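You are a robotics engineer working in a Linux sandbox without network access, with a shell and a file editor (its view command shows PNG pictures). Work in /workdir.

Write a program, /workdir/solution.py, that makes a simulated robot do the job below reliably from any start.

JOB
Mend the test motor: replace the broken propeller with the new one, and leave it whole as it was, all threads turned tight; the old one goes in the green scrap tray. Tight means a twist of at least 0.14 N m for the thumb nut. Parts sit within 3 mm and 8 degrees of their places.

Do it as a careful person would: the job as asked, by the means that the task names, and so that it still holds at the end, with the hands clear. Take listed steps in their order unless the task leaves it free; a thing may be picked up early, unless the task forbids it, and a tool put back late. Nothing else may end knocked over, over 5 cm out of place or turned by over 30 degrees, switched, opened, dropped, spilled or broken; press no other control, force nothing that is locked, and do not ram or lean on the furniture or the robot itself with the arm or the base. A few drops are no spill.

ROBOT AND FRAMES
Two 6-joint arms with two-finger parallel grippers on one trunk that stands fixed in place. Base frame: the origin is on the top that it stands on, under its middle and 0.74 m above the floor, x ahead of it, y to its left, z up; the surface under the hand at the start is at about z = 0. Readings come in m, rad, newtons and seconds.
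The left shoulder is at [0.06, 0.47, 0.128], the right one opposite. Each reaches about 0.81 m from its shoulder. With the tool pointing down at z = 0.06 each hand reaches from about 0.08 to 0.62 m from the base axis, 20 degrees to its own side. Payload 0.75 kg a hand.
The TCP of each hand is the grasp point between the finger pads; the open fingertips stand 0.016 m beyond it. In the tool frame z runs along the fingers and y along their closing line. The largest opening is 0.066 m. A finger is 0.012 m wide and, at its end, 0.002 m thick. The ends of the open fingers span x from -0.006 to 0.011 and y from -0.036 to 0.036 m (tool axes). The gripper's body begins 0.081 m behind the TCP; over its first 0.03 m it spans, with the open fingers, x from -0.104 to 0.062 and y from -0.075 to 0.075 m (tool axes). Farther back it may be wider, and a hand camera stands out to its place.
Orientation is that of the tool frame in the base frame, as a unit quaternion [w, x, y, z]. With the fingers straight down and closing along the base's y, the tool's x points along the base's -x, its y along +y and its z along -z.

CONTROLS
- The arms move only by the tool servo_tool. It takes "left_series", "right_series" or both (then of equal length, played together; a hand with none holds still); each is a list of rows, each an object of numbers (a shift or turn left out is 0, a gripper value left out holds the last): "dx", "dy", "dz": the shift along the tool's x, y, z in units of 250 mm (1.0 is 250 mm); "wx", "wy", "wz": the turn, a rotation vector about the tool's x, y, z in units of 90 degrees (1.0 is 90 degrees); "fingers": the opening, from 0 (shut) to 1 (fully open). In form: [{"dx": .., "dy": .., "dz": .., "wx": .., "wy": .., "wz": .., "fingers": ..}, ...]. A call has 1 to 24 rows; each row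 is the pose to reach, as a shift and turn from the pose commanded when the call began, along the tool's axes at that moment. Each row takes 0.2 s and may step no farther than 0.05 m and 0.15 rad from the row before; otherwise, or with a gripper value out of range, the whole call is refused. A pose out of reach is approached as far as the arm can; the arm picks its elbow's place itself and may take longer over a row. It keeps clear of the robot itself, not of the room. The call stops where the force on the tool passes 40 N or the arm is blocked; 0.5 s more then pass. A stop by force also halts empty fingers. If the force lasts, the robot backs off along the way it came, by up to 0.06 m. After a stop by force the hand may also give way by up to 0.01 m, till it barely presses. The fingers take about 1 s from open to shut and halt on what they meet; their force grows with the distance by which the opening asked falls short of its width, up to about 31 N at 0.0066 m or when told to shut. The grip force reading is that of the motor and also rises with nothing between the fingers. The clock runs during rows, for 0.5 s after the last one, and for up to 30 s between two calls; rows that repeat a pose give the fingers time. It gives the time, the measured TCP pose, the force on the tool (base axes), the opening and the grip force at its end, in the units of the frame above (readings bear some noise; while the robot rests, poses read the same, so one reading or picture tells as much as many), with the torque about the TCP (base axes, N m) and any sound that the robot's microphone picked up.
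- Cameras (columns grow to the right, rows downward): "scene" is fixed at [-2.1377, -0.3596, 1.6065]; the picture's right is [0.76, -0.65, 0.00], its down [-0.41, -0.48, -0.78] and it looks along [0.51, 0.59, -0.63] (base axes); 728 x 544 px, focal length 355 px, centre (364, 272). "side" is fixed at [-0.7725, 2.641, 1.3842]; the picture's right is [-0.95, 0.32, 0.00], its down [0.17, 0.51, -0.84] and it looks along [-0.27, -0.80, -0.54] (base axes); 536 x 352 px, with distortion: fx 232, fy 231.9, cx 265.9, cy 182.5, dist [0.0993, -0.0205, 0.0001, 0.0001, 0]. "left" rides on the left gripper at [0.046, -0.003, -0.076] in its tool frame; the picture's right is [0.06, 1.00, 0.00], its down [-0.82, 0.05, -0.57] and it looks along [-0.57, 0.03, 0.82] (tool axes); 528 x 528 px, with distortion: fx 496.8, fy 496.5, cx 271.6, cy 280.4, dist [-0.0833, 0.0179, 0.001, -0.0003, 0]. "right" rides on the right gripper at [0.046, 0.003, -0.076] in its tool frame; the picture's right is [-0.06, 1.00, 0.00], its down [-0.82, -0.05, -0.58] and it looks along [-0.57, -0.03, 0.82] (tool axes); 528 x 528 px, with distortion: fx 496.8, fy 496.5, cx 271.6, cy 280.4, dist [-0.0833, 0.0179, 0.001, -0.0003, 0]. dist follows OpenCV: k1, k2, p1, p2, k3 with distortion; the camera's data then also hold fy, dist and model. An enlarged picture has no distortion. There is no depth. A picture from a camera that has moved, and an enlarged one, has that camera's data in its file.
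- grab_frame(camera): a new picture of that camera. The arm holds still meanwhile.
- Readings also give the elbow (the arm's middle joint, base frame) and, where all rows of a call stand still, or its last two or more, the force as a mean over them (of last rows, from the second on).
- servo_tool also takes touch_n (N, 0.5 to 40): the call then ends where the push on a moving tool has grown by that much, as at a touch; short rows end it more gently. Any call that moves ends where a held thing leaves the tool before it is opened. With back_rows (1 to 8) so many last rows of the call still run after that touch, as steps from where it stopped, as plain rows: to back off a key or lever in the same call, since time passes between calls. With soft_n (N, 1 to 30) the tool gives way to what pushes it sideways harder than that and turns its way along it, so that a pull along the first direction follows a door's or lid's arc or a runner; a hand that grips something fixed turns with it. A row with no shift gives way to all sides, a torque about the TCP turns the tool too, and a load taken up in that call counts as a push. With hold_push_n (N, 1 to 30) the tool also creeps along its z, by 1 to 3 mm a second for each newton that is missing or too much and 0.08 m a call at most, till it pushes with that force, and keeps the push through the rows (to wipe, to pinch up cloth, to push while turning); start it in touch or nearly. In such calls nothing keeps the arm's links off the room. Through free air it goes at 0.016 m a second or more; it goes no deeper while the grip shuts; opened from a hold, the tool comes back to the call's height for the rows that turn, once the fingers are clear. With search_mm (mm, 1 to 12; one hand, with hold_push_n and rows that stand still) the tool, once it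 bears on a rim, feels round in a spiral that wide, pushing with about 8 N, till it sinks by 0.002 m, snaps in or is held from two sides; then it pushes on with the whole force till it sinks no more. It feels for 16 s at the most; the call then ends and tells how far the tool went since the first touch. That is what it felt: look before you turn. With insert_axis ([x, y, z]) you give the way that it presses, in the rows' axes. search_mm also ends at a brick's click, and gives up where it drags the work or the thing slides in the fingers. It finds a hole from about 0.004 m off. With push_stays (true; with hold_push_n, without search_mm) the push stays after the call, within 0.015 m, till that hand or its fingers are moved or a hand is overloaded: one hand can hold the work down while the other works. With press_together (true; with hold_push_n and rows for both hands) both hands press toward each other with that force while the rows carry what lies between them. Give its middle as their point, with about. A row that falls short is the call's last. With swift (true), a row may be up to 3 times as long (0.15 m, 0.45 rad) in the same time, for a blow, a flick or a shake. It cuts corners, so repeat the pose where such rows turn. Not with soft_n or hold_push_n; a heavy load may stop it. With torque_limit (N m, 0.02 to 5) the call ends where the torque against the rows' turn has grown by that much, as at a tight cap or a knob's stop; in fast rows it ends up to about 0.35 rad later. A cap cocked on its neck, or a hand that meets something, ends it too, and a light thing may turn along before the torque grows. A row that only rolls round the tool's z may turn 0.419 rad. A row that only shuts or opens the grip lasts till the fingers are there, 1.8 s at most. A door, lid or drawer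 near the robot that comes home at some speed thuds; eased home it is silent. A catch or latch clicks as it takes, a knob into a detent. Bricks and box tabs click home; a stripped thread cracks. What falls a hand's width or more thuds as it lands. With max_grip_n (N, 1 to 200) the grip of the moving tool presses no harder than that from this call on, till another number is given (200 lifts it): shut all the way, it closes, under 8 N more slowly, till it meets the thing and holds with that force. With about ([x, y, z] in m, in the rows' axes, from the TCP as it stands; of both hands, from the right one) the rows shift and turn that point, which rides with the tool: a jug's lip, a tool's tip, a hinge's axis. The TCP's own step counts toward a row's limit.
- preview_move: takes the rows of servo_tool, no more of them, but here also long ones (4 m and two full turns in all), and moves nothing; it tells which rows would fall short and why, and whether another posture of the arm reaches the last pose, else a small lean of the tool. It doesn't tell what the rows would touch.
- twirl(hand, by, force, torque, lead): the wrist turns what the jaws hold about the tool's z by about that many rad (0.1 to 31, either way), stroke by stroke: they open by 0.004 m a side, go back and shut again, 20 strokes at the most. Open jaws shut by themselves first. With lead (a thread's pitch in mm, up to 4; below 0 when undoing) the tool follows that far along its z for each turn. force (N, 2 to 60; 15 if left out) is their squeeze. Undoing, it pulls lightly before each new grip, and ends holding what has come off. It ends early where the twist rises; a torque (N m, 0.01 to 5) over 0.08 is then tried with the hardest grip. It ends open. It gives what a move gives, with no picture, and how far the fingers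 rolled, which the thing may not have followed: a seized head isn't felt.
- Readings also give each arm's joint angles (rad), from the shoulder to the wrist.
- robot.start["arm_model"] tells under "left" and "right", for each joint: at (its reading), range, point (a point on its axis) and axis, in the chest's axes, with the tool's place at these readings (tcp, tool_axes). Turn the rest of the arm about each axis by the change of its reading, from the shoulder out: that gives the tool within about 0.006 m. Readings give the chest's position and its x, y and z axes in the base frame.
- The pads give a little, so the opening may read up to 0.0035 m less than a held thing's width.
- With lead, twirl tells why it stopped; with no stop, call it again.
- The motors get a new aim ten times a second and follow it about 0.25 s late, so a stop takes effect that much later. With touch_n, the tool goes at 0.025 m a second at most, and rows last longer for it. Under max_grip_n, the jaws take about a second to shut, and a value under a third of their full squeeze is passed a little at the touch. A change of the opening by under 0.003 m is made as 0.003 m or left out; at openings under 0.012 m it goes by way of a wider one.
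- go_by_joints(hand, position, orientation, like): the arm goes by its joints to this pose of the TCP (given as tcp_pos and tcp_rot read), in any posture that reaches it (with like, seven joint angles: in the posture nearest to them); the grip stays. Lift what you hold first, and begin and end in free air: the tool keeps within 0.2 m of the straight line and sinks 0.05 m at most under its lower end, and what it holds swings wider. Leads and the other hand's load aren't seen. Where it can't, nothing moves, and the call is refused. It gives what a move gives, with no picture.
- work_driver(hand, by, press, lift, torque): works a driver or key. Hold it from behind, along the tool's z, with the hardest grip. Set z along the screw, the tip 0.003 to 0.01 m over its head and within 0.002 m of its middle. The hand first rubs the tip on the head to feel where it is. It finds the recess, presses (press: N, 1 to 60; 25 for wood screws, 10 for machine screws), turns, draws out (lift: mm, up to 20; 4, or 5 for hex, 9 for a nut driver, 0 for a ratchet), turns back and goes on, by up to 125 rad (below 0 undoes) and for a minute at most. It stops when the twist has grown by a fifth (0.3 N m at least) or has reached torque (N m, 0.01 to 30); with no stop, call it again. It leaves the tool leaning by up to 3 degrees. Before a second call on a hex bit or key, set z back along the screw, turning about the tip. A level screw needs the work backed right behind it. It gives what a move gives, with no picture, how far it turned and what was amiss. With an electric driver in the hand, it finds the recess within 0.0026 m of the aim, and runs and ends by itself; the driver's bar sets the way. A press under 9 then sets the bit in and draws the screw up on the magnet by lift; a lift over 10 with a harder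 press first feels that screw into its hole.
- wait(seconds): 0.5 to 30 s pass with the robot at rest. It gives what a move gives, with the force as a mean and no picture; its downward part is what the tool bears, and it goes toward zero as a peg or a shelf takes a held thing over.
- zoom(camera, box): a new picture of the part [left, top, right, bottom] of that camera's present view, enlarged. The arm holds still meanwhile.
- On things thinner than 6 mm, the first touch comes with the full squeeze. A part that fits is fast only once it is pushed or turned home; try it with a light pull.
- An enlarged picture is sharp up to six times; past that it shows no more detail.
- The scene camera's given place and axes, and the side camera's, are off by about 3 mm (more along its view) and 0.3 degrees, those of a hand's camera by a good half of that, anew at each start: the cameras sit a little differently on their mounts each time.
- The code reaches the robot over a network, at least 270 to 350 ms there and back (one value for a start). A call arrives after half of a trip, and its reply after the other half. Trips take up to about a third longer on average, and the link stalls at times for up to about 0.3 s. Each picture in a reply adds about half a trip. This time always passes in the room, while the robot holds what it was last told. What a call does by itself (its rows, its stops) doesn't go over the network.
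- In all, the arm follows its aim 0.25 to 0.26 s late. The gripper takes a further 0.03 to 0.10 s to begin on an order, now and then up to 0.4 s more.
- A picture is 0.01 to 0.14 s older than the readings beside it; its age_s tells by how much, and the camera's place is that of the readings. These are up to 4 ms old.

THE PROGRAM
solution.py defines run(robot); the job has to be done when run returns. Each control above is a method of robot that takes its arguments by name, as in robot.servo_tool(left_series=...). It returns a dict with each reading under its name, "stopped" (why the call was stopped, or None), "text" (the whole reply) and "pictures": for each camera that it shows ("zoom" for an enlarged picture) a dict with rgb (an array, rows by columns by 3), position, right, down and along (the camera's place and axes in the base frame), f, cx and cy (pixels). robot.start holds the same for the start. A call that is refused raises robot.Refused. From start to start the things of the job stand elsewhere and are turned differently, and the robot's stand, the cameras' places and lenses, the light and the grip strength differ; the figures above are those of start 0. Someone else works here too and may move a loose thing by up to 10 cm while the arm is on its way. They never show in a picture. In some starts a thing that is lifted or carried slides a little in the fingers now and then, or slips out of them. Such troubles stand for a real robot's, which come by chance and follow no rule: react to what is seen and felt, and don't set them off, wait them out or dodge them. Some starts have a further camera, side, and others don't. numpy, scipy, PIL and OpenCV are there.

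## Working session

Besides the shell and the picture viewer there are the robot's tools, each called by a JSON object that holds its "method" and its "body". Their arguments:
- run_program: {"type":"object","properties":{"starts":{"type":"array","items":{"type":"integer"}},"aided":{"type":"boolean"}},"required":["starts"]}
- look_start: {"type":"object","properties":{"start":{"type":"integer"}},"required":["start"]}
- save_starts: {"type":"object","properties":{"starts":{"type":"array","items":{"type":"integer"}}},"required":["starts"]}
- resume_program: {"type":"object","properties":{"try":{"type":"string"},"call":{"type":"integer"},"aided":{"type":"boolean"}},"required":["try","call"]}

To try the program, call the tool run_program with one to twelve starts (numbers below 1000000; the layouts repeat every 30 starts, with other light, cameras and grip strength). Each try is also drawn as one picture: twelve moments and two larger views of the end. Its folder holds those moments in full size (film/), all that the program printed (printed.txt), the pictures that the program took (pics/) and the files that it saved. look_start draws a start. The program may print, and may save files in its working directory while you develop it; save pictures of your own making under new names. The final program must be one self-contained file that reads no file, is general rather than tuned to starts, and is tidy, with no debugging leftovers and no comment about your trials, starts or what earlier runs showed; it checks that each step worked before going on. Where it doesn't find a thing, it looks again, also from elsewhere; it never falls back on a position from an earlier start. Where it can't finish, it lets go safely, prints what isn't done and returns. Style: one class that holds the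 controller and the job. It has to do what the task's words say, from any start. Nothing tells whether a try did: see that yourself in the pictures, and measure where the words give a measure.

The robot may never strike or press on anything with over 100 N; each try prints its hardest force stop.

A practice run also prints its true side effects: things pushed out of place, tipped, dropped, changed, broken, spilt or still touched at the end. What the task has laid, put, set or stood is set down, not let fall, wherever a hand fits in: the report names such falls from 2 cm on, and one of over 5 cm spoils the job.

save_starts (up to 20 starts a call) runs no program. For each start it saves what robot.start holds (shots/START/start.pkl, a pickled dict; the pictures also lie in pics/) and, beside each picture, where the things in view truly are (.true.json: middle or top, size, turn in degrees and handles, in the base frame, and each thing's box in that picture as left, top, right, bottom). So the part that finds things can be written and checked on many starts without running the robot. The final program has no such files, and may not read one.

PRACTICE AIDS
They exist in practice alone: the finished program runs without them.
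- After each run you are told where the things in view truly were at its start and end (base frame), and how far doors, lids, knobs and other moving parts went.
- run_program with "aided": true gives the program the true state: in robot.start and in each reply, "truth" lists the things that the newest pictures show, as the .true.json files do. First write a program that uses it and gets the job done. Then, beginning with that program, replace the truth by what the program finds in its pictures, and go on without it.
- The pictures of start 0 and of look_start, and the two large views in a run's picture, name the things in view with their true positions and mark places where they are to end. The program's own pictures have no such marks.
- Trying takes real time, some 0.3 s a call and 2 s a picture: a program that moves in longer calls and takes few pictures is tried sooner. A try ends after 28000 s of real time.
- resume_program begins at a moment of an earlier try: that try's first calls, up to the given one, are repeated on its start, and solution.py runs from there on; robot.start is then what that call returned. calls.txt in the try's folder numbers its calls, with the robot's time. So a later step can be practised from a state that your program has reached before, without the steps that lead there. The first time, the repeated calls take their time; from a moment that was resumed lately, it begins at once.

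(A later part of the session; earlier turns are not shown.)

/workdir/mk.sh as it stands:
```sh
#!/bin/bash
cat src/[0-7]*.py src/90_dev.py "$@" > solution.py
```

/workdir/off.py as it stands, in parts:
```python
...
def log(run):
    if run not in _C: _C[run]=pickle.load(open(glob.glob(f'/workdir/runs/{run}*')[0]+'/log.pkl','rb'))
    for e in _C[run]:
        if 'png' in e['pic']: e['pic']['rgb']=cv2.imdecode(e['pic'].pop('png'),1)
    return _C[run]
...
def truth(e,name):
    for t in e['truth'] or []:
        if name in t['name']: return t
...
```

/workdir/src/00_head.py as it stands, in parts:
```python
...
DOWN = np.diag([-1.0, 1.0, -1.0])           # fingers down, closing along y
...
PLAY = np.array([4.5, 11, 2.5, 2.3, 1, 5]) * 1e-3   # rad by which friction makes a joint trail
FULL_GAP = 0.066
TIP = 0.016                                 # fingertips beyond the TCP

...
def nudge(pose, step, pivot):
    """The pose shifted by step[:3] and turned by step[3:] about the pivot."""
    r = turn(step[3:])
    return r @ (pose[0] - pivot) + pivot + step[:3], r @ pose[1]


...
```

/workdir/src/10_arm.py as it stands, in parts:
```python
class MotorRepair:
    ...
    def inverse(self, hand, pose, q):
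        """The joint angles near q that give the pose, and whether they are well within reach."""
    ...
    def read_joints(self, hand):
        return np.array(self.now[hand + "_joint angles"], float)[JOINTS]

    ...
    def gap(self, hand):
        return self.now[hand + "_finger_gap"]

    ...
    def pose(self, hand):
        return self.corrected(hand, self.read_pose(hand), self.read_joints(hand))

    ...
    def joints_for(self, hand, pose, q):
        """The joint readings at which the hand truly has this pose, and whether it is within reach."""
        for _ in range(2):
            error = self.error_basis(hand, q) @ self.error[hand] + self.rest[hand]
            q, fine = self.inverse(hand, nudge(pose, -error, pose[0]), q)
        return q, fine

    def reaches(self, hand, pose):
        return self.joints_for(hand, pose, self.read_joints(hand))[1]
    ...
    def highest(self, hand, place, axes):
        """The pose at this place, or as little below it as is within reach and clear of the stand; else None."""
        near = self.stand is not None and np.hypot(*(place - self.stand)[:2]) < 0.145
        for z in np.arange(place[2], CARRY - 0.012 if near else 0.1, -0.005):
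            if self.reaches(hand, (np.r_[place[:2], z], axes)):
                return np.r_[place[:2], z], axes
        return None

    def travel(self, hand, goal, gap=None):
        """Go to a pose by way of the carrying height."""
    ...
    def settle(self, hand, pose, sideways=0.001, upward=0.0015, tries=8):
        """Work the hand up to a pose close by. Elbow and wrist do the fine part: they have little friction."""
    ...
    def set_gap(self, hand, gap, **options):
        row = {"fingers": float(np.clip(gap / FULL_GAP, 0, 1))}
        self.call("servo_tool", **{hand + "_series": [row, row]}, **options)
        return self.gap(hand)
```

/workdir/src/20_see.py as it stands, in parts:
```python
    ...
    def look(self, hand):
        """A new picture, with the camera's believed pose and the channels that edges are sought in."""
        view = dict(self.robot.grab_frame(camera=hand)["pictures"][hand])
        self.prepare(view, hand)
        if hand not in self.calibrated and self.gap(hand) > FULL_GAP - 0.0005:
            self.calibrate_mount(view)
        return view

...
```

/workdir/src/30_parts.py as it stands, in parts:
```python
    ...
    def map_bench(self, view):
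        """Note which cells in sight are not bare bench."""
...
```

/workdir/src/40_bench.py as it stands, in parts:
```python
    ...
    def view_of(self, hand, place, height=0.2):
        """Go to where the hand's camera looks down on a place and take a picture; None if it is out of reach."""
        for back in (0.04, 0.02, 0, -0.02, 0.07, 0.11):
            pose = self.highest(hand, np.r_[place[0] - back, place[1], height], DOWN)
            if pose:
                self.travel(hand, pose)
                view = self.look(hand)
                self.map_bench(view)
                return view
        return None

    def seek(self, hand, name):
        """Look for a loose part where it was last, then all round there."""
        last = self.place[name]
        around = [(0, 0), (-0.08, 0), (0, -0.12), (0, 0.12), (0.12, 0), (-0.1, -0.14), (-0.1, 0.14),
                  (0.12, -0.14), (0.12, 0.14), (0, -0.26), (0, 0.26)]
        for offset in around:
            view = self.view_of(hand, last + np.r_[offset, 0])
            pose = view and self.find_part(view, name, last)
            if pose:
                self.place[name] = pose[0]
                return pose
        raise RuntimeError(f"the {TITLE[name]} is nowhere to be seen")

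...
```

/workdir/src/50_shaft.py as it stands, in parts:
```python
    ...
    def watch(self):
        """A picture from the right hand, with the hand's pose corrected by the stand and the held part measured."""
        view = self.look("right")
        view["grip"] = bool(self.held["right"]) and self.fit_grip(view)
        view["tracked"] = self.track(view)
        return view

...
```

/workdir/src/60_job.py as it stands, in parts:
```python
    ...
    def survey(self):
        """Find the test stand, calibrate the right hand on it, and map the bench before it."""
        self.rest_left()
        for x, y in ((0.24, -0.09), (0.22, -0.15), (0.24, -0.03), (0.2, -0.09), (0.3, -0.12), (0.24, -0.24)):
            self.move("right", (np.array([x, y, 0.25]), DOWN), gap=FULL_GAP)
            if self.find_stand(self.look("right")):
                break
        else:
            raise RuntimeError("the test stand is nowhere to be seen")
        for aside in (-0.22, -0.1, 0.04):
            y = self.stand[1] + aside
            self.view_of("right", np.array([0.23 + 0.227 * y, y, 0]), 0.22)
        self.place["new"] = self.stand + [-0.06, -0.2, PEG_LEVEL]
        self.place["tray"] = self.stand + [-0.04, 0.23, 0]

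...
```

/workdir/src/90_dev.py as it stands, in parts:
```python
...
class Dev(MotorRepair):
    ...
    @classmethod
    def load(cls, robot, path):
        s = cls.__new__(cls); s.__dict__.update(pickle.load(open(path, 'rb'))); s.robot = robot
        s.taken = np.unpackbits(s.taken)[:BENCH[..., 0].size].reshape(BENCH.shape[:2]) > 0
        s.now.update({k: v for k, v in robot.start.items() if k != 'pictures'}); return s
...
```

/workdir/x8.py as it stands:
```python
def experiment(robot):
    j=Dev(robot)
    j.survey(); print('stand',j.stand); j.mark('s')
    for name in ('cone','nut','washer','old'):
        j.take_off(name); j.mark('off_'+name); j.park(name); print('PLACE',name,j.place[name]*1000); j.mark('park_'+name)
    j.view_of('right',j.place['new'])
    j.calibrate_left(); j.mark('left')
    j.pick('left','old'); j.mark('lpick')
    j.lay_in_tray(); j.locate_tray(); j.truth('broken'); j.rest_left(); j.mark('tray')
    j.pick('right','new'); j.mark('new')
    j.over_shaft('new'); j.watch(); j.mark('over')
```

View /workdir/v/a.png

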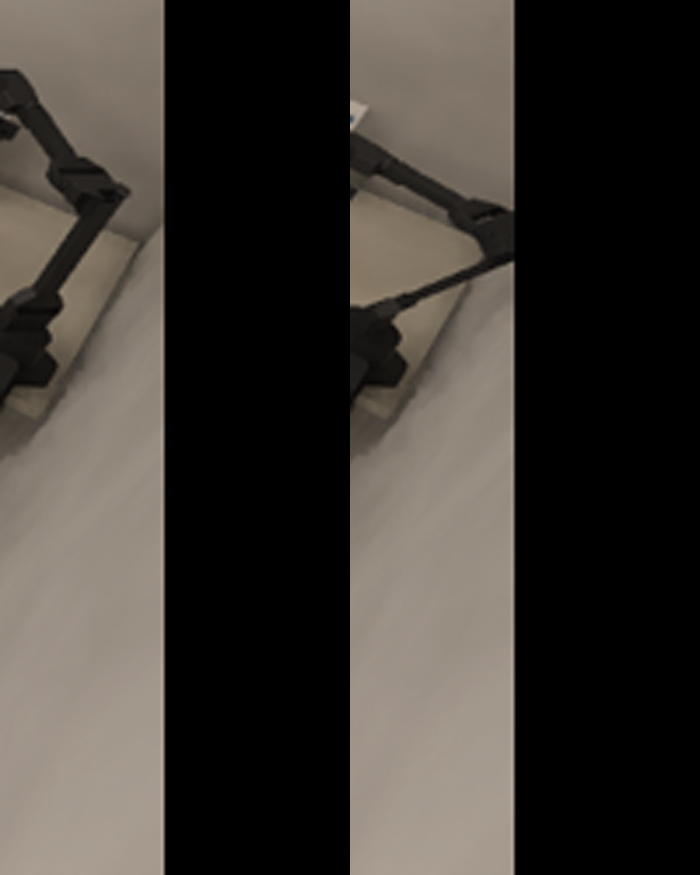

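```bash
cd /workdir; python3 - <<'E'
import pickle,numpy as np,cv2
np.set_printoptions(precision=3,suppress=True)
ims=[]
for s in range(30):
    st=pickle.load(open(f'shots/{s}/start.pkl','rb')); p=st['pictures']['scene']
    print(s,np.array(p['position']),np.array(p['along']),'side' in st['pictures'],st['right_elbow'],st['right_tcp_pos'],st['left_tcp_pos'])
    if s in(0,1,3,8,11,16):
        A=np.array([p['right'],p['down'],p['along']]); sc=4
        def P(X):
            c=A@(np.array(X)-p['position']); return np.array([p['f']*c[0]/c[2]+p['cx'],p['f']*c[1]/c[2]+p['cy']])
        im=cv2.resize(p['rgb'][:,:,::-1],None,fx=sc,fy=sc,interpolation=cv2.INTER_CUBIC)
        for y,c in((-.6,(0,0,255)),(-.65,(0,255,0)),(-.7,(255,0,0))):
            for x in np.arange(-.1,.8,.05): cv2.circle(im,tuple((P([x,y,0])*sc).astype(int)),1,c,-1)
        u,v=(P([.3,-.6,0])*sc).astype(int); im=np.pad(im,((400,400),(400,400),(0,0)))[v+100:v+700,u+150:u+650].copy(); cv2.putText(im,str(s),(4,16),0,.5,(0,255,255)); ims.append(im)
cv2.imwrite('v/a.png',np.vstack([np.hstack(ims[:3]),np.hstack(ims[3:])]))
E
```

```text
0 [-2.138 -0.36   1.607] [ 0.508  0.59  -0.628] True [0.1132, -0.407, 0.4231] [0.3004, -0.187, 0.2878] [0.2766, 0.0835, 0.2867]
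1 [-1.07   3.05   1.153] [-0.123 -0.922 -0.367] True [0.0561, -0.4721, 0.434] [0.2993, -0.3284, 0.3249] [0.3006, 0.4698, 0.3237]
2 [-0.46   3.002  1.414] [-0.301 -0.843 -0.447] True [0.1409, -0.3699, 0.4051] [0.3202, -0.1488, 0.2869] [0.2663, 0.1145, 0.2865]
3 [-2.026  2.133  1.5  ] [ 0.291 -0.519 -0.803] True [0.0899, -0.4359, 0.4309] [0.2805, -0.2162, 0.2884] [0.3957, 0.4706, 0.281]
4 [-0.748  2.959  0.653] [-0.295 -0.939 -0.177] True [0.1139, -0.406, 0.4221] [0.301, -0.1858, 0.2876] [0.276, 0.0865, 0.2869]
5 [-0.805  2.562  1.51 ] [-0.244 -0.757 -0.606] True [0.1071, -0.4152, 0.4251] [0.2951, -0.1952, 0.2875] [0.269, 0.106, 0.2867]
6 [0.628 1.774 1.502] [-0.567 -0.513 -0.645] True [0.1119, -0.4091, 0.423] [0.2987, -0.1892, 0.2873] [0.2761, 0.0861, 0.2865]
7 [-0.625  2.688  1.281] [-0.318 -0.822 -0.473] True [0.1139, -0.4069, 0.422] [0.3004, -0.1863, 0.2878] [0.2715, 0.0989, 0.2867]
8 [0.506 2.492 1.437] [-0.539 -0.675 -0.505] True [0.1059, -0.4159, 0.426] [0.2916, -0.2005, 0.3099] [0.28, 0.0725, 0.2864]
9 [-0.089  0.002  0.656] [ 0.555  0.018 -0.831] True [0.1209, -0.3969, 0.4192] [0.3063, -0.1761, 0.2876] [0.2712, 0.1011, 0.2867]
10 [-0.034  2.384  1.479] [-0.453 -0.686 -0.569] True [0.108, -0.414, 0.4249] [0.2956, -0.1939, 0.2876] [0.2697, 0.1026, 0.2868]
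11 [0.12  2.175 1.545] [-0.472 -0.616 -0.63 ] True [0.096, -0.4279, 0.4289] [0.2857, -0.2086, 0.2875] [0.2795, 0.0751, 0.2859]
12 [-2.245  2.379  0.916] [ 0.398 -0.773 -0.494] True [0.1118, -0.4089, 0.4231] [0.2993, -0.1884, 0.2875] [0.281, 0.069, 0.2861]
13 [-2.251  2.708  1.151] [ 0.365 -0.799 -0.478] True [0.1209, -0.3651, 0.409] [0.2637, -0.1176, 0.287] [0.2703, 0.1036, 0.2868]
14 [-1.008  2.876  0.901] [-0.221 -0.924 -0.312] True [0.1331, -0.3819, 0.412] [0.3146, -0.1608, 0.2868] [0.2747, 0.0916, 0.2863]
15 [0.541 1.843 1.547] [-0.544 -0.509 -0.667] True [0.1209, -0.3661, 0.4089] [0.2594, -0.1274, 0.3169] [0.2687, 0.1071, 0.2867]
16 [-2.386  2.068  1.003] [ 0.535 -0.603 -0.592] True [0.0679, -0.464, 0.434] [0.3019, -0.2903, 0.288] [0.3962, 0.4684, 0.2819]
17 [-1.993  2.287  1.359] [ 0.266 -0.624 -0.735] True [0.123, -0.3949, 0.418] [0.3073, -0.1737, 0.2869] [0.2688, 0.1067, 0.2866]
18 [-0.673  2.5    1.587] [-0.273 -0.727 -0.63 ] True [0.122, -0.3961, 0.4179] [0.307, -0.1752, 0.2873] [0.2652, 0.1148, 0.2868]
19 [0.026 2.482 1.258] [-0.486 -0.729 -0.483] True [0.1251, -0.357, 0.4051] [0.2665, -0.1101, 0.2867] [0.2783, 0.0777, 0.2864]
20 [-1.763  2.376  1.447] [ 0.145 -0.659 -0.738] True [0.122, -0.3959, 0.418] [0.3067, -0.1751, 0.2876] [0.269, 0.1069, 0.2864]
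21 [-2.504  3.005  1.258] [ 0.444 -0.787 -0.427] True [0.1228, -0.3602, 0.406] [0.2656, -0.113, 0.2871] [0.2666, 0.112, 0.2865]
22 [-1.383  3.218  0.806] [-0.004 -0.972 -0.237] True [0.1059, -0.416, 0.426] [0.2945, -0.1964, 0.2871] [0.2816, 0.0637, 0.286]
23 [-2.108  2.418  1.03 ] [ 0.32  -0.766 -0.557] True [0.1058, -0.4161, 0.426] [0.2948, -0.1964, 0.2874] [0.2815, 0.0662, 0.286]
24 [0.094 2.2   1.594] [-0.458 -0.602 -0.654] True [0.1099, -0.4121, 0.4239] [0.2974, -0.1912, 0.2876] [0.2736, 0.094, 0.2868]
25 [-0.096  0.018  0.651] [ 0.474  0.137 -0.87 ] True [0.1181, -0.401, 0.4201] [0.3035, -0.1807, 0.2873] [0.2799, 0.0712, 0.2867]
26 [0.093 2.247 1.535] [-0.469 -0.626 -0.623] True [0.121, -0.398, 0.4191] [0.3062, -0.1767, 0.2877] [0.2776, 0.082, 0.2858]
27 [-1.873  2.371  1.344] [ 0.194 -0.695 -0.692] True [0.1071, -0.4151, 0.4251] [0.2953, -0.1948, 0.2875] [0.3959, 0.4702, 0.2809]
28 [-0.478  2.501  1.551] [-0.33  -0.735 -0.593] True [0.139, -0.373, 0.4071] [0.3191, -0.1519, 0.287] [0.2673, 0.1109, 0.2865]
29 [-1.081  2.862  0.903] [-0.196 -0.928 -0.318] True [0.1339, -0.3801, 0.4109] [0.3152, -0.1594, 0.2868] [0.2688, 0.1067, 0.2867]
```

View /workdir/v/a.png

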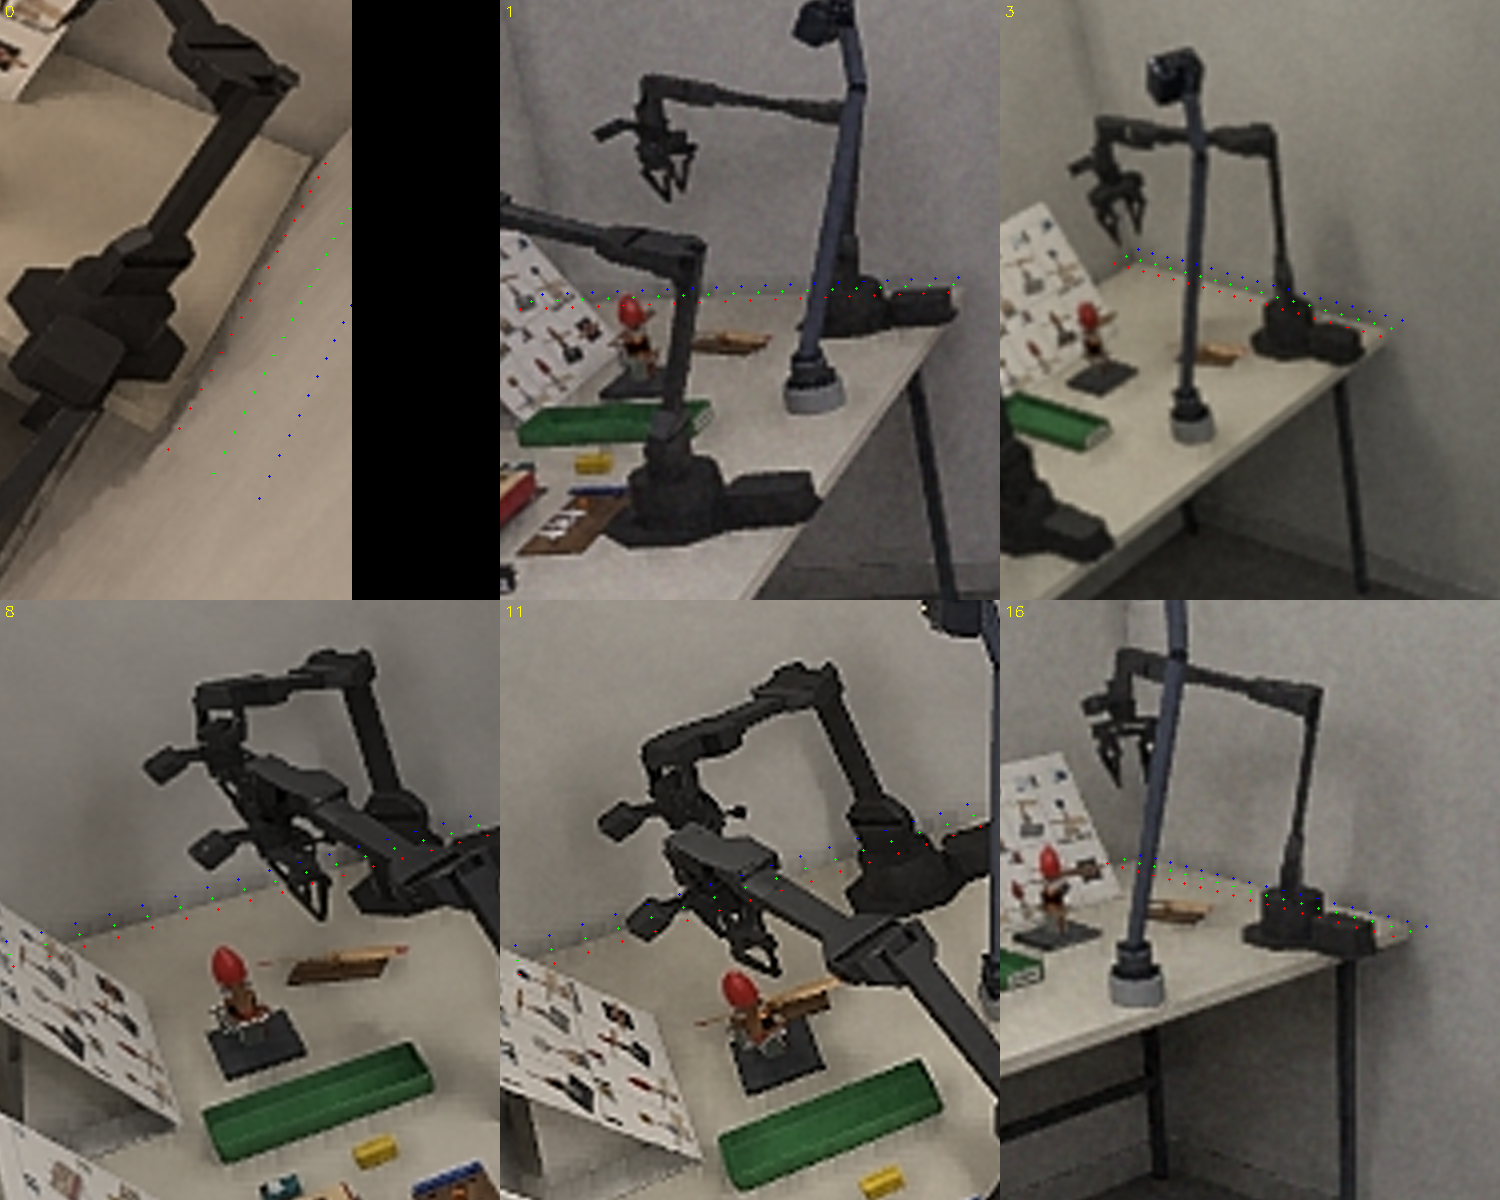

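```bash
cd /workdir; python3 - <<'E'
h=open('src/00_head.py').read()
h=h.replace('''FULL_GAP = 0.066
''','''UPPER_ARM, WALL = 0.3, 0.55                 # a wall runs this far to the right of the test stand
FULL_GAP = 0.066
''')
open('src/00_head.py','w').write(h)
a=open('src/10_arm.py').read()
a=a.replace('''            q, fine = self.inverse(hand, nudge(pose, -error, pose[0]), q)
        return q, fine
''','''            q, fine = self.inverse(hand, nudge(pose, -error, pose[0]), q)
        elbow = self.model[hand]["point"][1][1] + UPPER_ARM * np.sin(q[0]) * np.sin(q[1])
        return q, fine and (self.stand is None or elbow > self.stand[1] - WALL + 0.045)
''')
open('src/10_arm.py','w').write(a)
b=open('src/40_bench.py').read()
i=b.index('        for back in (0.04'); k=b.index('    def seek(')
b=b[:i]+'''        poses = [self.highest(hand, np.r_[place[0] - back, place[1], height], DOWN)
                 for back in (0.04, 0.02, 0, -0.02, 0.07, 0.11)]
        if not any(poses):
            return None
        self.travel(hand, max(filter(None, poses), key=lambda pose: min(pose[0][2], height - 0.03)))
        view = self.look(hand)
        self.map_bench(view)
        return view

'''+b[k:]
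open('src/40_bench.py','w').write(b)
b=open('src/60_job.py').read()
b=b.replace('''        for aside in (-0.22, -0.1, 0.04):
            y = self.stand[1] + aside
            self.view_of("right", np.array([0.23 + 0.227 * y, y, 0]), 0.22)
''','''        for aside in (-0.16, 0.03):
            self.view_of("right", np.array([0.21, self.stand[1] + aside, 0]), 0.22)
''')
open('src/60_job.py','w').write(b)
E
./mk.sh x8.py; python3 -c "import solution"
```

```text
(no output)
```

{"method": "run_program", "body": {"starts": [0], "aided": true}}

```text
start 0: the program ran to its end; ended at 129 s after 50 calls; force stops 0; side effects: ms nut is still touched; picture: runs/019_start0/film.png
truly, at the start (base frame, m): drive plate middle [0.39, -0.04, 0.111], turned -90.0 degrees; new propeller middle [0.262, -0.224, 0.03], turned 34.0 degrees; spinner cone middle [0.39, -0.04, 0.154], turned -90.0 degrees; broken propeller middle [0.39, -0.033, 0.119], turned -90.0 degrees; scrap top [0.35, 0.19, 0.004], turned -90.0 degrees; peg block middle [0.262, -0.224, 0.016], turned 34.0 degrees; green scrap tray middle [0.35, 0.19, 0.018], turned -90.0 degrees; motor test stand middle [0.39, -0.04, 0.079], turned -90.0 degrees; receiver pack middle [0.32, 0.36, 0.015], turned -86.0 degrees; leaflet middle [0.609, -0.009, 0.133], turned -92.0 degrees; radio receiver middle [0.44, 0.36, 0.01], turned -93.0 degrees
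truly, at the end (base frame, m): drive plate middle [0.392, -0.042, 0.111], turned -92.0 degrees; new propeller middle [0.262, -0.224, 0.03], turned 34.0 degrees; prop washer middle [0.392, -0.042, 0.129], turned -92.0 degrees; thumb nut middle [0.383, -0.039, 0.179], turned 141.0 degrees; spinner cone middle [0.221, -0.057, 0.026], turned -90.0 degrees; broken propeller middle [0.392, -0.036, 0.119], turned -92.0 degrees; scrap top [0.35, 0.19, 0.004], turned -90.0 degrees; motor test stand middle [0.392, -0.042, 0.079], turned -92.0 degrees; leaflet middle [0.609, -0.009, 0.133], turned -92.0 degrees; receiver pack middle [0.32, 0.36, 0.015], turned -86.0 degrees; peg block middle [0.262, -0.224, 0.016], turned 34.0 degrees; green scrap tray middle [0.35, 0.19, 0.018], turned -90.0 degrees; radio receiver middle [0.44, 0.36, 0.01], turned -93.0 degrees; small parts board middle [0.26, 0.572, 0.012], turned -90.0 degrees; radio bay middle [0.42, 0.57, 0.041], turned -90.0 degrees
=[   0.7   -0.4 -107.6] F=[-4.8, -6.3, -2.6] Tz=0.05 gap=37.9 gf=0.0 j7=2.777 
#38 [82] servo r15 {'max_grip_n': 200} p=[  2.4  -1.7 162.2] r=[   1.3    0.1 -149.7] F=[1.7, 0.0, 2.8] Tz=-0.1 gap=24.7 gf=30.2 j7=-2.773 
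#39 [86] servo r15  p=[  0.6  -0.8 154.2] r=[   0.3   -0.3 -107.4] F=[1.8, 3.0, 0.3] Tz=0.05 gap=37.9 gf=0.1 j7=2.777 
#40 [90] servo r15 {'max_grip_n': 200} p=[  2.4  -1.3 155.3] r=[   1.    -0.2 -149.6] F=[-4.0, -6.6, -2.4] Tz=-0.06 gap=25.0 gf=31.1 j7=-2.773 
#41 [95] servo r15  p=[ -0.6   0.7 157.9] r=[   0.7   -0.3 -107. ] F=[4.8, 6.0, 1.3] Tz=0.0 gap=37.9 gf=0.0 j7=2.773 
#42 [99] servo r15 {'max_grip_n': 200} p=[  2.2  -1.4 158.4] r=[   1.    -0.2 -149.9] F=[6.3, 5.3, 4.6] Tz=-0.09 gap=25.7 gf=31.1 j7=-2.768 
#43 [104] servo r15  p=[ -2.7   1.1 157.4] r=[   0.4   -0.5 -106.8] F=[0.3, 0.6, -0.7] Tz=0.07 gap=37.7 gf=0.1 j7=2.773 
#44 [108] servo r15 {'max_grip_n': 200} p=[  1.8  -1.5 158.7] r=[   1.    -0.4 -149.6] F=[4.6, 1.8, 1.3] Tz=-0.11 gap=25.9 gf=30.3 j7=-2.773 
#45 [112] servo r15  p=[ -2.6   2.2 158. ] r=[   0.9   -0.4 -107. ] F=[3.2, 3.1, 0.3] Tz=0.05 gap=37.9 gf=1.0 j7=2.777 
#46 [116] servo r15 {'max_grip_n': 200} p=[  2.1  -1.  159. ] r=[   1.4   -0.4 -149.2] F=[5.1, 4.1, 1.7] Tz=-0.09 gap=24.7 gf=30.8 j7=-2.777 
#47 [121] servo r15  p=[ -3.3   3.5 160.2] r=[   1.3   -0.5 -107. ] F=[1.8, 0.8, -1.4] Tz=0.08 gap=38.2 gf=1.6 j7=2.782 
#48 [125] servo r15 {'max_grip_n': 200} p=[  2.   -1.5 161.5] r=[   1.6   -0.4 -149.5] F=[6.3, 5.5, 2.0] Tz=-0.06 gap=24.7 gf=30.9 j7=-2.773 
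#49 [126] servo r2  p=[  1.6  -1.4 169.4] r=[   1.8   -0.2 -149.2] F=[-1.5, -5.3, -6.1] Tz=-0.04 gap=24.7 gf=31.7 j7=-2.779 
#50 [128] servo r5  p=[ -6.9   1.8 194.1] r=[   1.3   -0.1 -148.2] F=[-5.7, -8.2, -3.5] Tz=-0.06 gap=24.7 gf=31.2 j7=-2.784 
MARK off_nut call 50
Traceback (most recent call last):
  File "solution.py", line 1078, in run
    experiment(robot)
    ~~~~~~~~~~^^^^^^^
  File "solution.py", line 1086, in experiment
    j.take_off(name); j.mark('off_'+name); j.park(name); print('PLACE',name,j.place[name]*1000); j.mark('park_'+name)
                                           ~~~~~~^^^^^^
  File "solution.py", line 870, in park
    self.travel("right", self.highest("right", spot + UP * CARRY, DOWN))
    ~~~~~~~~~~~^^^^^^^^^^^^^^^^^^^^^^^^^^^^^^^^^^^^^^^^^^^^^^^^^^^^^^^^^
  File "solution.py", line 291, in travel
    place = here[0] + (goal[0] - here[0]) * share
                       ~~~~^^^
TypeError: 'NoneType' object is not subscriptable
```

```bash
cd /workdir; cut -c1-250 runs/019_start0/printed.txt | head -70; python3 - <<'E'
from off import *
for i,e in enumerate(log('019')):
    t=truth(e,'stand'); print(i,e['tag'],t and (t['centre'],t['yaw']))
E
```

```text
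#1 [4] servo l14  p=[217.8 322.5 270.9] r=[-1.1 -0.4 -0.3] F=[1.9, -3.6, 2.3] Tz=0.05 gap=66.0 gf=0.0 j7=0.74 
#2 [6] servo r5  p=[242.7 -92.8 246.5] r=[-0.6  0.1  0.3] F=[-3.0, -6.0, -2.7] Tz=0.07 gap=66.0 gf=0.1 j7=1.115 
#3 look 0
   mount right 72 [ 47.17   2.91 -77.07]
   find_stand [ 0.38 -0.04  0.  ] 193 200
#4 [10] servo r10  p=[-216.2 -154.8  222.3] r=[ 1.2 -0.7 -0.6] F=[2.8, 4.2, 1.0] Tz=0.07 gap=66.0 gf=0.1 j7=1.175 
#5 look 1
#6 [17] servo r10  p=[-196.8   28.9  215.3] r=[-1.1  0.5  0.3] F=[-1.8, -7.2, -3.3] Tz=0.04 gap=66.0 gf=0.0 j7=1.264 
#7 look 2
stand [ 0.38 -0.04  0.  ]
MARK s call 7
#8 [21] servo r10  p=[-48.   -0.2 189.8] r=[-0.2  0.1 -0.3] F=[-5.2, -7.7, -3.0] Tz=-0.07 gap=62.9 gf=0.1 j7=0.976 
#9 look 3
   track 173 174 [ 1.93 -0.98 -0.31  0.    0.52  0.07]
#10 [24] servo r6  p=[  1.2   2.2 165.7] r=[0.  0.5 0.2] F=[6.5, 10.0, 1.5] Tz=-0.04 gap=62.9 gf=0.1 j7=0.899 
#11 look 4
   track 125 130 [-0.48 -0.5  -1.02 -0.   -0.25  0.08]
#12 [26] servo r2  p=[  1.6   0.2 150.3] r=[0.1 0.1 0.1] F=[5.9, 8.3, 1.5] Tz=0.01 gap=62.9 gf=0.2 j7=0.899 
#13 look 5
   track 129 141 [-0.08 -0.01  0.2  -0.02 -0.    0.17]
#14 [28] servo r2  p=[  2.3   0.4 150.4] r=[ 0.3 -0.   0.2] F=[0.8, 0.6, -0.1] Tz=-0.01 gap=62.9 gf=0.1 j7=0.899 
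#15 [29] servo r2  p=[  4.2  -0.7 145.1] r=[ 0.  -0.5 -0.2] F=[7.2, 9.0, 2.2] Tz=0.09 gap=62.9 gf=0.1 j7=0.906 
#16 [30] servo r2  p=[  2.6  -0.1 148.6] r=[ 0.3 -0.   0.2] F=[4.4, 5.8, 0.5] Tz=-0.07 gap=62.9 gf=0.0 j7=0.899 
#17 [32] servo r2 {'max_grip_n': 200} p=[  2.1  -0.  151.6] r=[0.5 0.  0.1] F=[-2.7, -1.1, -0.4] Tz=-0.07 gap=40.8 gf=30.9 j7=0.899 heard: pop
#18 [35] servo r8  p=[  1.5  -1.1 195.2] r=[ 0.9 -0.5  0.3] F=[-5.6, -8.2, -2.3] Tz=-0.01 gap=40.8 gf=31.2 j7=0.897 
MARK off_cone call 18
#19 [38] servo r10  p=[-170.4  -16.8  190.3] r=[ 0.4 -0.7  0.1] F=[2.6, 6.0, 0.9] Tz=0.07 gap=40.8 gf=31.3 j7=1.196 
#20 look 6
   fit_part cone 61 62
   grip True cone [ 1.72 -0.34 20.54] lean [0.55 0.42] yaw 0.0
   TRUTH spinner cone [0.217, -0.056, 0.196] yaw -90.0 tilt 1 [0.17, 0.222]
#21 [41] servo r4  p=[-167.2  -18.    80.9] r=[-0.  -0.1 -0.2] F=[-0.3, 1.0, 1.8] Tz=-0.01 gap=40.8 gf=31.7 j7=1.189 
#22 [42] servo r3  p=[-167.1  -18.7   36.6] r=[ 0.1 -0.1 -0.2] F=[0.4, 0.5, 1.5] Tz=-0.02 gap=40.8 gf=31.6 j7=1.189 
#23 [44] servo r8 {'touch_n': 6} p=[-166.2  -17.7   20.1] r=[ 0.2 -0.2 -0.3] F=[0.6, 2.7, 1.1] Tz=-0.05 gap=40.8 gf=31.3 j7=1.189 stopped in row 7 (right hand): the force on the tool changed by as much as was asked; the commanded pose now lies on the
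#24 [46] servo r2  p=[-166.5  -18.2   20.1] r=[ 0.1 -0.1 -0.3] F=[0.0, -1.4, 0.3] Tz=-0.02 gap=62.9 gf=0.1 j7=1.189 
#25 [48] servo r4  p=[-168.1  -21.6   76. ] r=[-0.4 -0.1 -0.1] F=[0.6, -1.5, -3.1] Tz=0.0 gap=62.9 gf=0.1 j7=1.189 
PLACE cone [216.64 -59.72   0.  ]
MARK park_cone call 25
#26 [51] servo r14  p=[-47.4   0.2 196.1] r=[ 0.1  0.5 -0.4] F=[-5.0, -6.6, -2.5] Tz=-0.06 gap=48.0 gf=0.1 j7=0.984 
#27 look 7
   track 96 99 [ 1.3   0.22  0.88  0.04  0.42 -0.11]
#28 [54] servo r5  p=[  0.8   2.2 170.4] r=[ 0.1 -0.1  0.3] F=[6.7, 11.2, 2.7] Tz=-0.1 gap=48.0 gf=0.0 j7=0.902 
#29 look 8
   track 74 76 [-1.82  0.5  -1.07 -0.12 -0.69 -0.33]
#30 [56] servo r2  p=[ -1.8   2.  153.6] r=[-0.   0.2 -0. ] F=[7.7, 9.8, 2.5] Tz=-0.07 gap=48.0 gf=0.0 j7=0.902 
#31 look 9
   track 87 90 [ 0.19 -0.19  0.23 -0.02  0.21  0.24]
#32 [58] servo r2  p=[  0.    0.7 152.5] r=[-0.1 -0.1  0.1] F=[6.4, 9.7, 2.0] Tz=0.0 gap=48.0 gf=0.0 j7=0.902 
#33 [60] servo r6  p=[  0.1  -0.8 153.8] r=[   0.1   -0.4 -108.2] F=[7.0, 9.0, 2.3] Tz=0.06 gap=37.9 gf=0.0 j7=2.791 
#34 [64] servo r15 {'max_grip_n': 200} p=[ -0.3  -2.9 155.1] r=[  -0.2   -0.7 -149.3] F=[0.9, 0.2, 0.0] Tz=-0.1 gap=24.7 gf=30.7 j7=-2.777 
#35 [68] servo r15  p=[  0.4  -2.3 155.2] r=[   0.1   -0.5 -107.5] F=[-2.3, -3.6, -2.7] Tz=0.06 gap=37.9 gf=0.0 j7=2.777 
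#36 [72] servo r15 {'max_grip_n': 200} p=[  2.   -1.9 157.3] r=[   0.7   -0.2 -149.6] F=[-0.4, -1.8, -0.6] Tz=-0.07 gap=24.7 gf=31.0 j7=-2.773 
#37 [78] servo r15  p=[  1.8  -1.5 160.3] r=[   0.7   -0.4 -107.6] F=[-4.8, -6.3, -2.6] Tz=0.05 gap=37.9 gf=0.0 j7=2.777 
#38 [82] servo r15 {'max_grip_n': 200} p=[  2.4  -1.7 162.2] r=[   1.3    0.1 -149.7] F=[1.7, 0.0, 2.8] Tz=-0.1 gap=24.7 gf=30.2 j7=-2.773 
#39 [86] servo r15  p=[  0.6  -0.8 154.2] r=[   0.3   -0.3 -107.4] F=[1.8, 3.0, 0.3] Tz=0.05 gap=37.9 gf=0.1 j7=2.777 
#40 [90] servo r15 {'max_grip_n': 200} p=[  2.4  -1.3 155.3] r=[   1.    -0.2 -149.6] F=[-4.0, -6.6, -2.4] Tz=-0.06 gap=25.0 gf=31.1 j7=-2.773 
#41 [95] servo r15  p=[ -0.6   0.7 157.9] r=[   0.7   -0.3 -107. ] F=[4.8, 6.0, 1.3] Tz=0.0 gap=37.9 gf=0.0 j7=2.773 
#42 [99] servo r15 {'max_grip_n': 200} p=[  2.2  -1.4 158.4] r=[   1.    -0.2 -149.9] F=[6.3, 5.3, 4.6] Tz=-0.09 gap=25.7 gf=31.1 j7=-2.768 
#43 [104] servo r15  p=[ -2.7   1.1 157.4] r=[   0.4   -0.5 -106.8] F=[0.3, 0.6, -0.7] Tz=0.07 gap=37.7 gf=0.1 j7=2.773 
#44 [108] servo r15 {'max_grip_n': 200} p=[  1.8  -1.5 158.7] r=[   1.    -0.4 -149.6] F=[4.6, 1.8, 1.3] Tz=-0.11 gap=25.9 gf=30.3 j7=-2.773 
#45 [112] servo r15  p=[ -2.6   2.2 158. ] r=[   0.9   -0.4 -107. ] F=[3.2, 3.1, 0.3] Tz=0.05 gap=37.9 gf=1.0 j7=2.777 
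#46 [116] servo r15 {'max_grip_n': 200} p=[  2.1  -1.  159. ] r=[   1.4   -0.4 -149.2] F=[5.1, 4.1, 1.7] Tz=-0.09 gap=24.7 gf=30.8 j7=-2.777 
#47 [121] servo r15  p=[ -3.3   3.5 160.2] r=[   1.3   -0.5 -107. ] F=[1.8, 0.8, -1.4] Tz=0.08 gap=38.2 gf=1.6 j7=2.782 
#48 [125] servo r15 {'max_grip_n': 200} p=[  2.   -1.5 161.5] r=[   1.6   -0.4 -149.5] F=[6.3, 5.5, 2.0] Tz=-0.06 gap=24.7 gf=30.9 j7=-2.773 
#49 [126] servo r2  p=[  1.6  -1.4 169.4] r=[   1.8   -0.2 -149.2] F=[-1.5, -5.3, -6.1] Tz=-0.04 gap=24.7 gf=31.7 j7=-2.779 
#50 [128] servo r5  p=[ -6.9   1.8 194.1] r=[   1.3   -0.1 -148.2] F=[-5.7, -8.2, -3.5] Tz=-0.06 gap=24.7 gf=31.2 j7=-2.784 
MARK off_nut call 50
Traceback (most recent call last):
  File "solution.py", line 1078, in run
    experiment(robot)
0 3 ([0.39, -0.04, 0.079], -90.0)
1 5 ([0.39, -0.04, 0.079], -90.0)
2 7 ([0.39, -0.04, 0.079], -90.0)
3 9 ([0.39, -0.04, 0.079], -90.0)
4 11 ([0.39, -0.04, 0.079], -90.0)
5 13 ([0.39, -0.04, 0.079], -90.0)
6 20 ([0.39, -0.04, 0.079], -90.0)
7 27 ([0.39, -0.04, 0.079], -90.0)
8 29 ([0.39, -0.04, 0.079], -90.0)
9 31 ([0.39, -0.04, 0.079], -90.0)
```

```bash
cd /workdir; python3 - <<'E'
d=open('/workdir/src/90_dev.py').read()
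d=d.replace('''    def load(cls, robot, path):
        s = cls.__new__(cls); s.__dict__.update(pickle.load(open(path, 'rb'))); s.robot = robot
''','''    def load(cls, robot, path, index=None):
        d = pickle.load(open(path, 'rb'))
        s = cls.__new__(cls); s.__dict__.update(d if index is None else pickle.loads(d[index]['state'])); s.robot = robot
''')
open('/workdir/src/90_dev.py','w').write(d)
E
cat > x9.py <<'E'
def experiment(robot):
    j=Dev.load(robot,'/workdir/runs/019_start0/log.pkl',9); h='right'; S=j.stand
    j.settle(h,(S+[0,0,0.1525],DOWN)); j.watch(); j.set_gap(h,0); j.watch(); j.truth('stand','nut','washer','broken')
    def roll(a,n=2):
        r=j.robot.servo_tool(right_series=[dict(wz=a/(np.pi/2))]*n); j.now.update(r); j.ncall+=1
        print('   roll %.3f j7 %.3f Tz %.2f gap %.1f'%(a,j.read_joints(h)[5],r['right_torque'][2],j.gap(h)*1000),r['right_contact_force'],r['text'].split('chest axes')[-1].strip().split('\n')[1:])
    for k in range(4):
        for i in range(5): roll(-0.015,3)
        j.watch(); j.truth('stand','nut','washer','broken')
    roll(-0.3,3); j.watch(); j.truth('stand','nut','washer','broken')
    roll(0.2,3)
    for k in range(8):
        for i in range(5): roll(0.025,3)
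        j.watch(); j.truth('stand','nut','washer','broken')
E
./mk.sh x9.py
```

```text
(no output)
```

{"method": "resume_program", "body": {"try": "019_start0", "call": 31, "aided": true}}

```text
start 0: the program ran to its end; ended at 159 s after 79 calls; force stops 0; side effects: none; picture: runs/020_start0/film.png
truly, at the start (base frame, m): drive plate middle [0.39, -0.04, 0.111], turned -90.0 degrees; new propeller middle [0.262, -0.224, 0.03], turned 34.0 degrees; spinner cone middle [0.39, -0.04, 0.154], turned -90.0 degrees; broken propeller middle [0.39, -0.033, 0.119], turned -90.0 degrees; scrap top [0.35, 0.19, 0.004], turned -90.0 degrees; peg block middle [0.262, -0.224, 0.016], turned 34.0 degrees; green scrap tray middle [0.35, 0.19, 0.018], turned -90.0 degrees; motor test stand middle [0.39, -0.04, 0.079], turned -90.0 degrees; receiver pack middle [0.32, 0.36, 0.015], turned -86.0 degrees; leaflet middle [0.609, -0.009, 0.133], turned -92.0 degrees; radio receiver middle [0.44, 0.36, 0.01], turned -93.0 degrees
truly, at the end (base frame, m): drive plate middle [0.391, -0.04, 0.111], turned -90.0 degrees; new propeller middle [0.262, -0.224, 0.03], turned 34.0 degrees; thumb nut middle [0.39, -0.04, 0.138], turned -90.0 degrees; spinner cone middle [0.221, -0.057, 0.026], turned -90.0 degrees; broken propeller middle [0.391, -0.033, 0.119], turned -90.0 degrees; scrap top [0.35, 0.19, 0.004], turned -90.0 degrees; motor test stand middle [0.39, -0.04, 0.079], turned -90.0 degrees; leaflet middle [0.609, -0.009, 0.133], turned -92.0 degrees; peg block middle [0.262, -0.224, 0.016], turned 34.0 degrees; green scrap tray middle [0.35, 0.19, 0.018], turned -90.0 degrees; receiver pack middle [0.32, 0.36, 0.015], turned -86.0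 degrees; radio receiver middle [0.44, 0.36, 0.01], turned -93.0 degrees; small parts board middle [0.26, 0.572, 0.012], turned -90.0 degrees; radio bay middle [0.42, 0.57, 0.041], turned -90.0 degrees
157]
   roll 0.025 j7 1.005 Tz 0.21 gap 23.0 [2.1, 7.4, 3.1] []
   roll 0.025 j7 1.031 Tz 0.23 gap 22.8 [-1.1, 3.6, 1.2] []
   roll 0.025 j7 1.058 Tz 0.27 gap 22.8 [-1.4, 2.9, -0.1] []
   roll 0.025 j7 1.075 Tz 0.28 gap 22.8 [-1.7, 2.5, 0.1] []
   roll 0.025 j7 1.108 Tz 0.18 gap 21.8 [-4.7, -3.8, -0.5] []
#92 look 11
   track 92 95 [ 0.05 -0.33 -0.08  0.03  0.08 -0.02]
   TRUTH prop washer [0.39, -0.04, 0.129] yaw -90.0 tilt 0 [0.125, 0.132]
   TRUTH thumb nut [0.39, -0.04, 0.138] yaw -90.0 tilt 0 [0.132, 0.144]
   TRUTH broken propeller [0.39, -0.034, 0.119] yaw -90.0 tilt 0 [0.113, 0.125]
   TRUTH motor test stand [0.39, -0.04, 0.079] yaw -90.0 tilt 0 [0.0, 0.157]
   roll 0.025 j7 1.145 Tz -0.16 gap 15.1 [-3.2, 2.8, -2.1] []
   roll 0.025 j7 1.164 Tz -0.15 gap 14.9 [-3.7, 1.0, -1.9] []
   roll 0.025 j7 1.192 Tz -0.17 gap 14.4 [-4.4, 1.2, -2.0] []
   roll 0.025 j7 1.192 Tz -0.01 gap 0.0 [-2.3, -2.2, -0.9] ['stopped in row 1 (right hand): the held thing left the tool; the commanded pose is now the measured one']
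   roll 0.025 j7 1.213 Tz 0.08 gap 0.0 [-0.4, -0.6, 0.3] []
#98 look 12
   track 83 95 [-1.89 -0.36 -0.51  0.06 -0.62  0.38]
   TRUTH broken propeller [0.391, -0.033, 0.119] yaw -90.0 tilt 0 [0.113, 0.125]
   TRUTH motor test stand [0.39, -0.04, 0.079] yaw -90.0 tilt 0 [0.0, 0.157]
   roll 0.025 j7 1.234 Tz 0.06 gap 0.0 [1.8, 3.2, 2.8] []
   roll 0.025 j7 1.260 Tz 0.07 gap 0.0 [-1.2, -3.3, -1.7] []
   roll 0.025 j7 1.292 Tz 0.08 gap 0.0 [3.1, 4.1, 3.0] []
   roll 0.025 j7 1.311 Tz 0.08 gap 0.0 [0.6, 1.4, 0.6] []
   roll 0.025 j7 1.333 Tz 0.09 gap 0.0 [-0.5, -2.3, 0.0] []
#104 look 13
   track 76 87 [ 0.09 -0.1   0.33 -0.02 -0.04 -0.01]
   TRUTH thumb nut [0.39, -0.04, 0.138] yaw -90.0 tilt 0 [0.132, 0.144]
   TRUTH broken propeller [0.391, -0.033, 0.119] yaw -90.0 tilt 0 [0.113, 0.125]
   TRUTH motor test stand [0.39, -0.04, 0.079] yaw -90.0 tilt 0 [0.0, 0.157]
   roll 0.025 j7 1.367 Tz 0.05 gap 0.0 [-4.4, -4.7, -2.8] []
   roll 0.025 j7 1.384 Tz 0.07 gap 0.0 [-3.8, -4.8, -1.9] []
   roll 0.025 j7 1.414 Tz 0.08 gap 0.0 [3.9, 4.4, 1.3] []
   roll 0.025 j7 1.433 Tz 0.06 gap 0.0 [-4.3, -6.8, -2.3] []
   roll 0.025 j7 1.464 Tz 0.08 gap 0.0 [-1.7, -2.5, -0.9] []
#110 look 14
   track 65 77 [-0.46 -0.13 -0.41 -0.03 -0.01  0.04]
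   TRUTH thumb nut [0.39, -0.04, 0.138] yaw -90.0 tilt 0 [0.132, 0.144]
   TRUTH broken propeller [0.391, -0.033, 0.119] yaw -90.0 tilt 0 [0.113, 0.125]
   TRUTH motor test stand [0.39, -0.04, 0.079] yaw -90.0 tilt 0 [0.0, 0.157]
```

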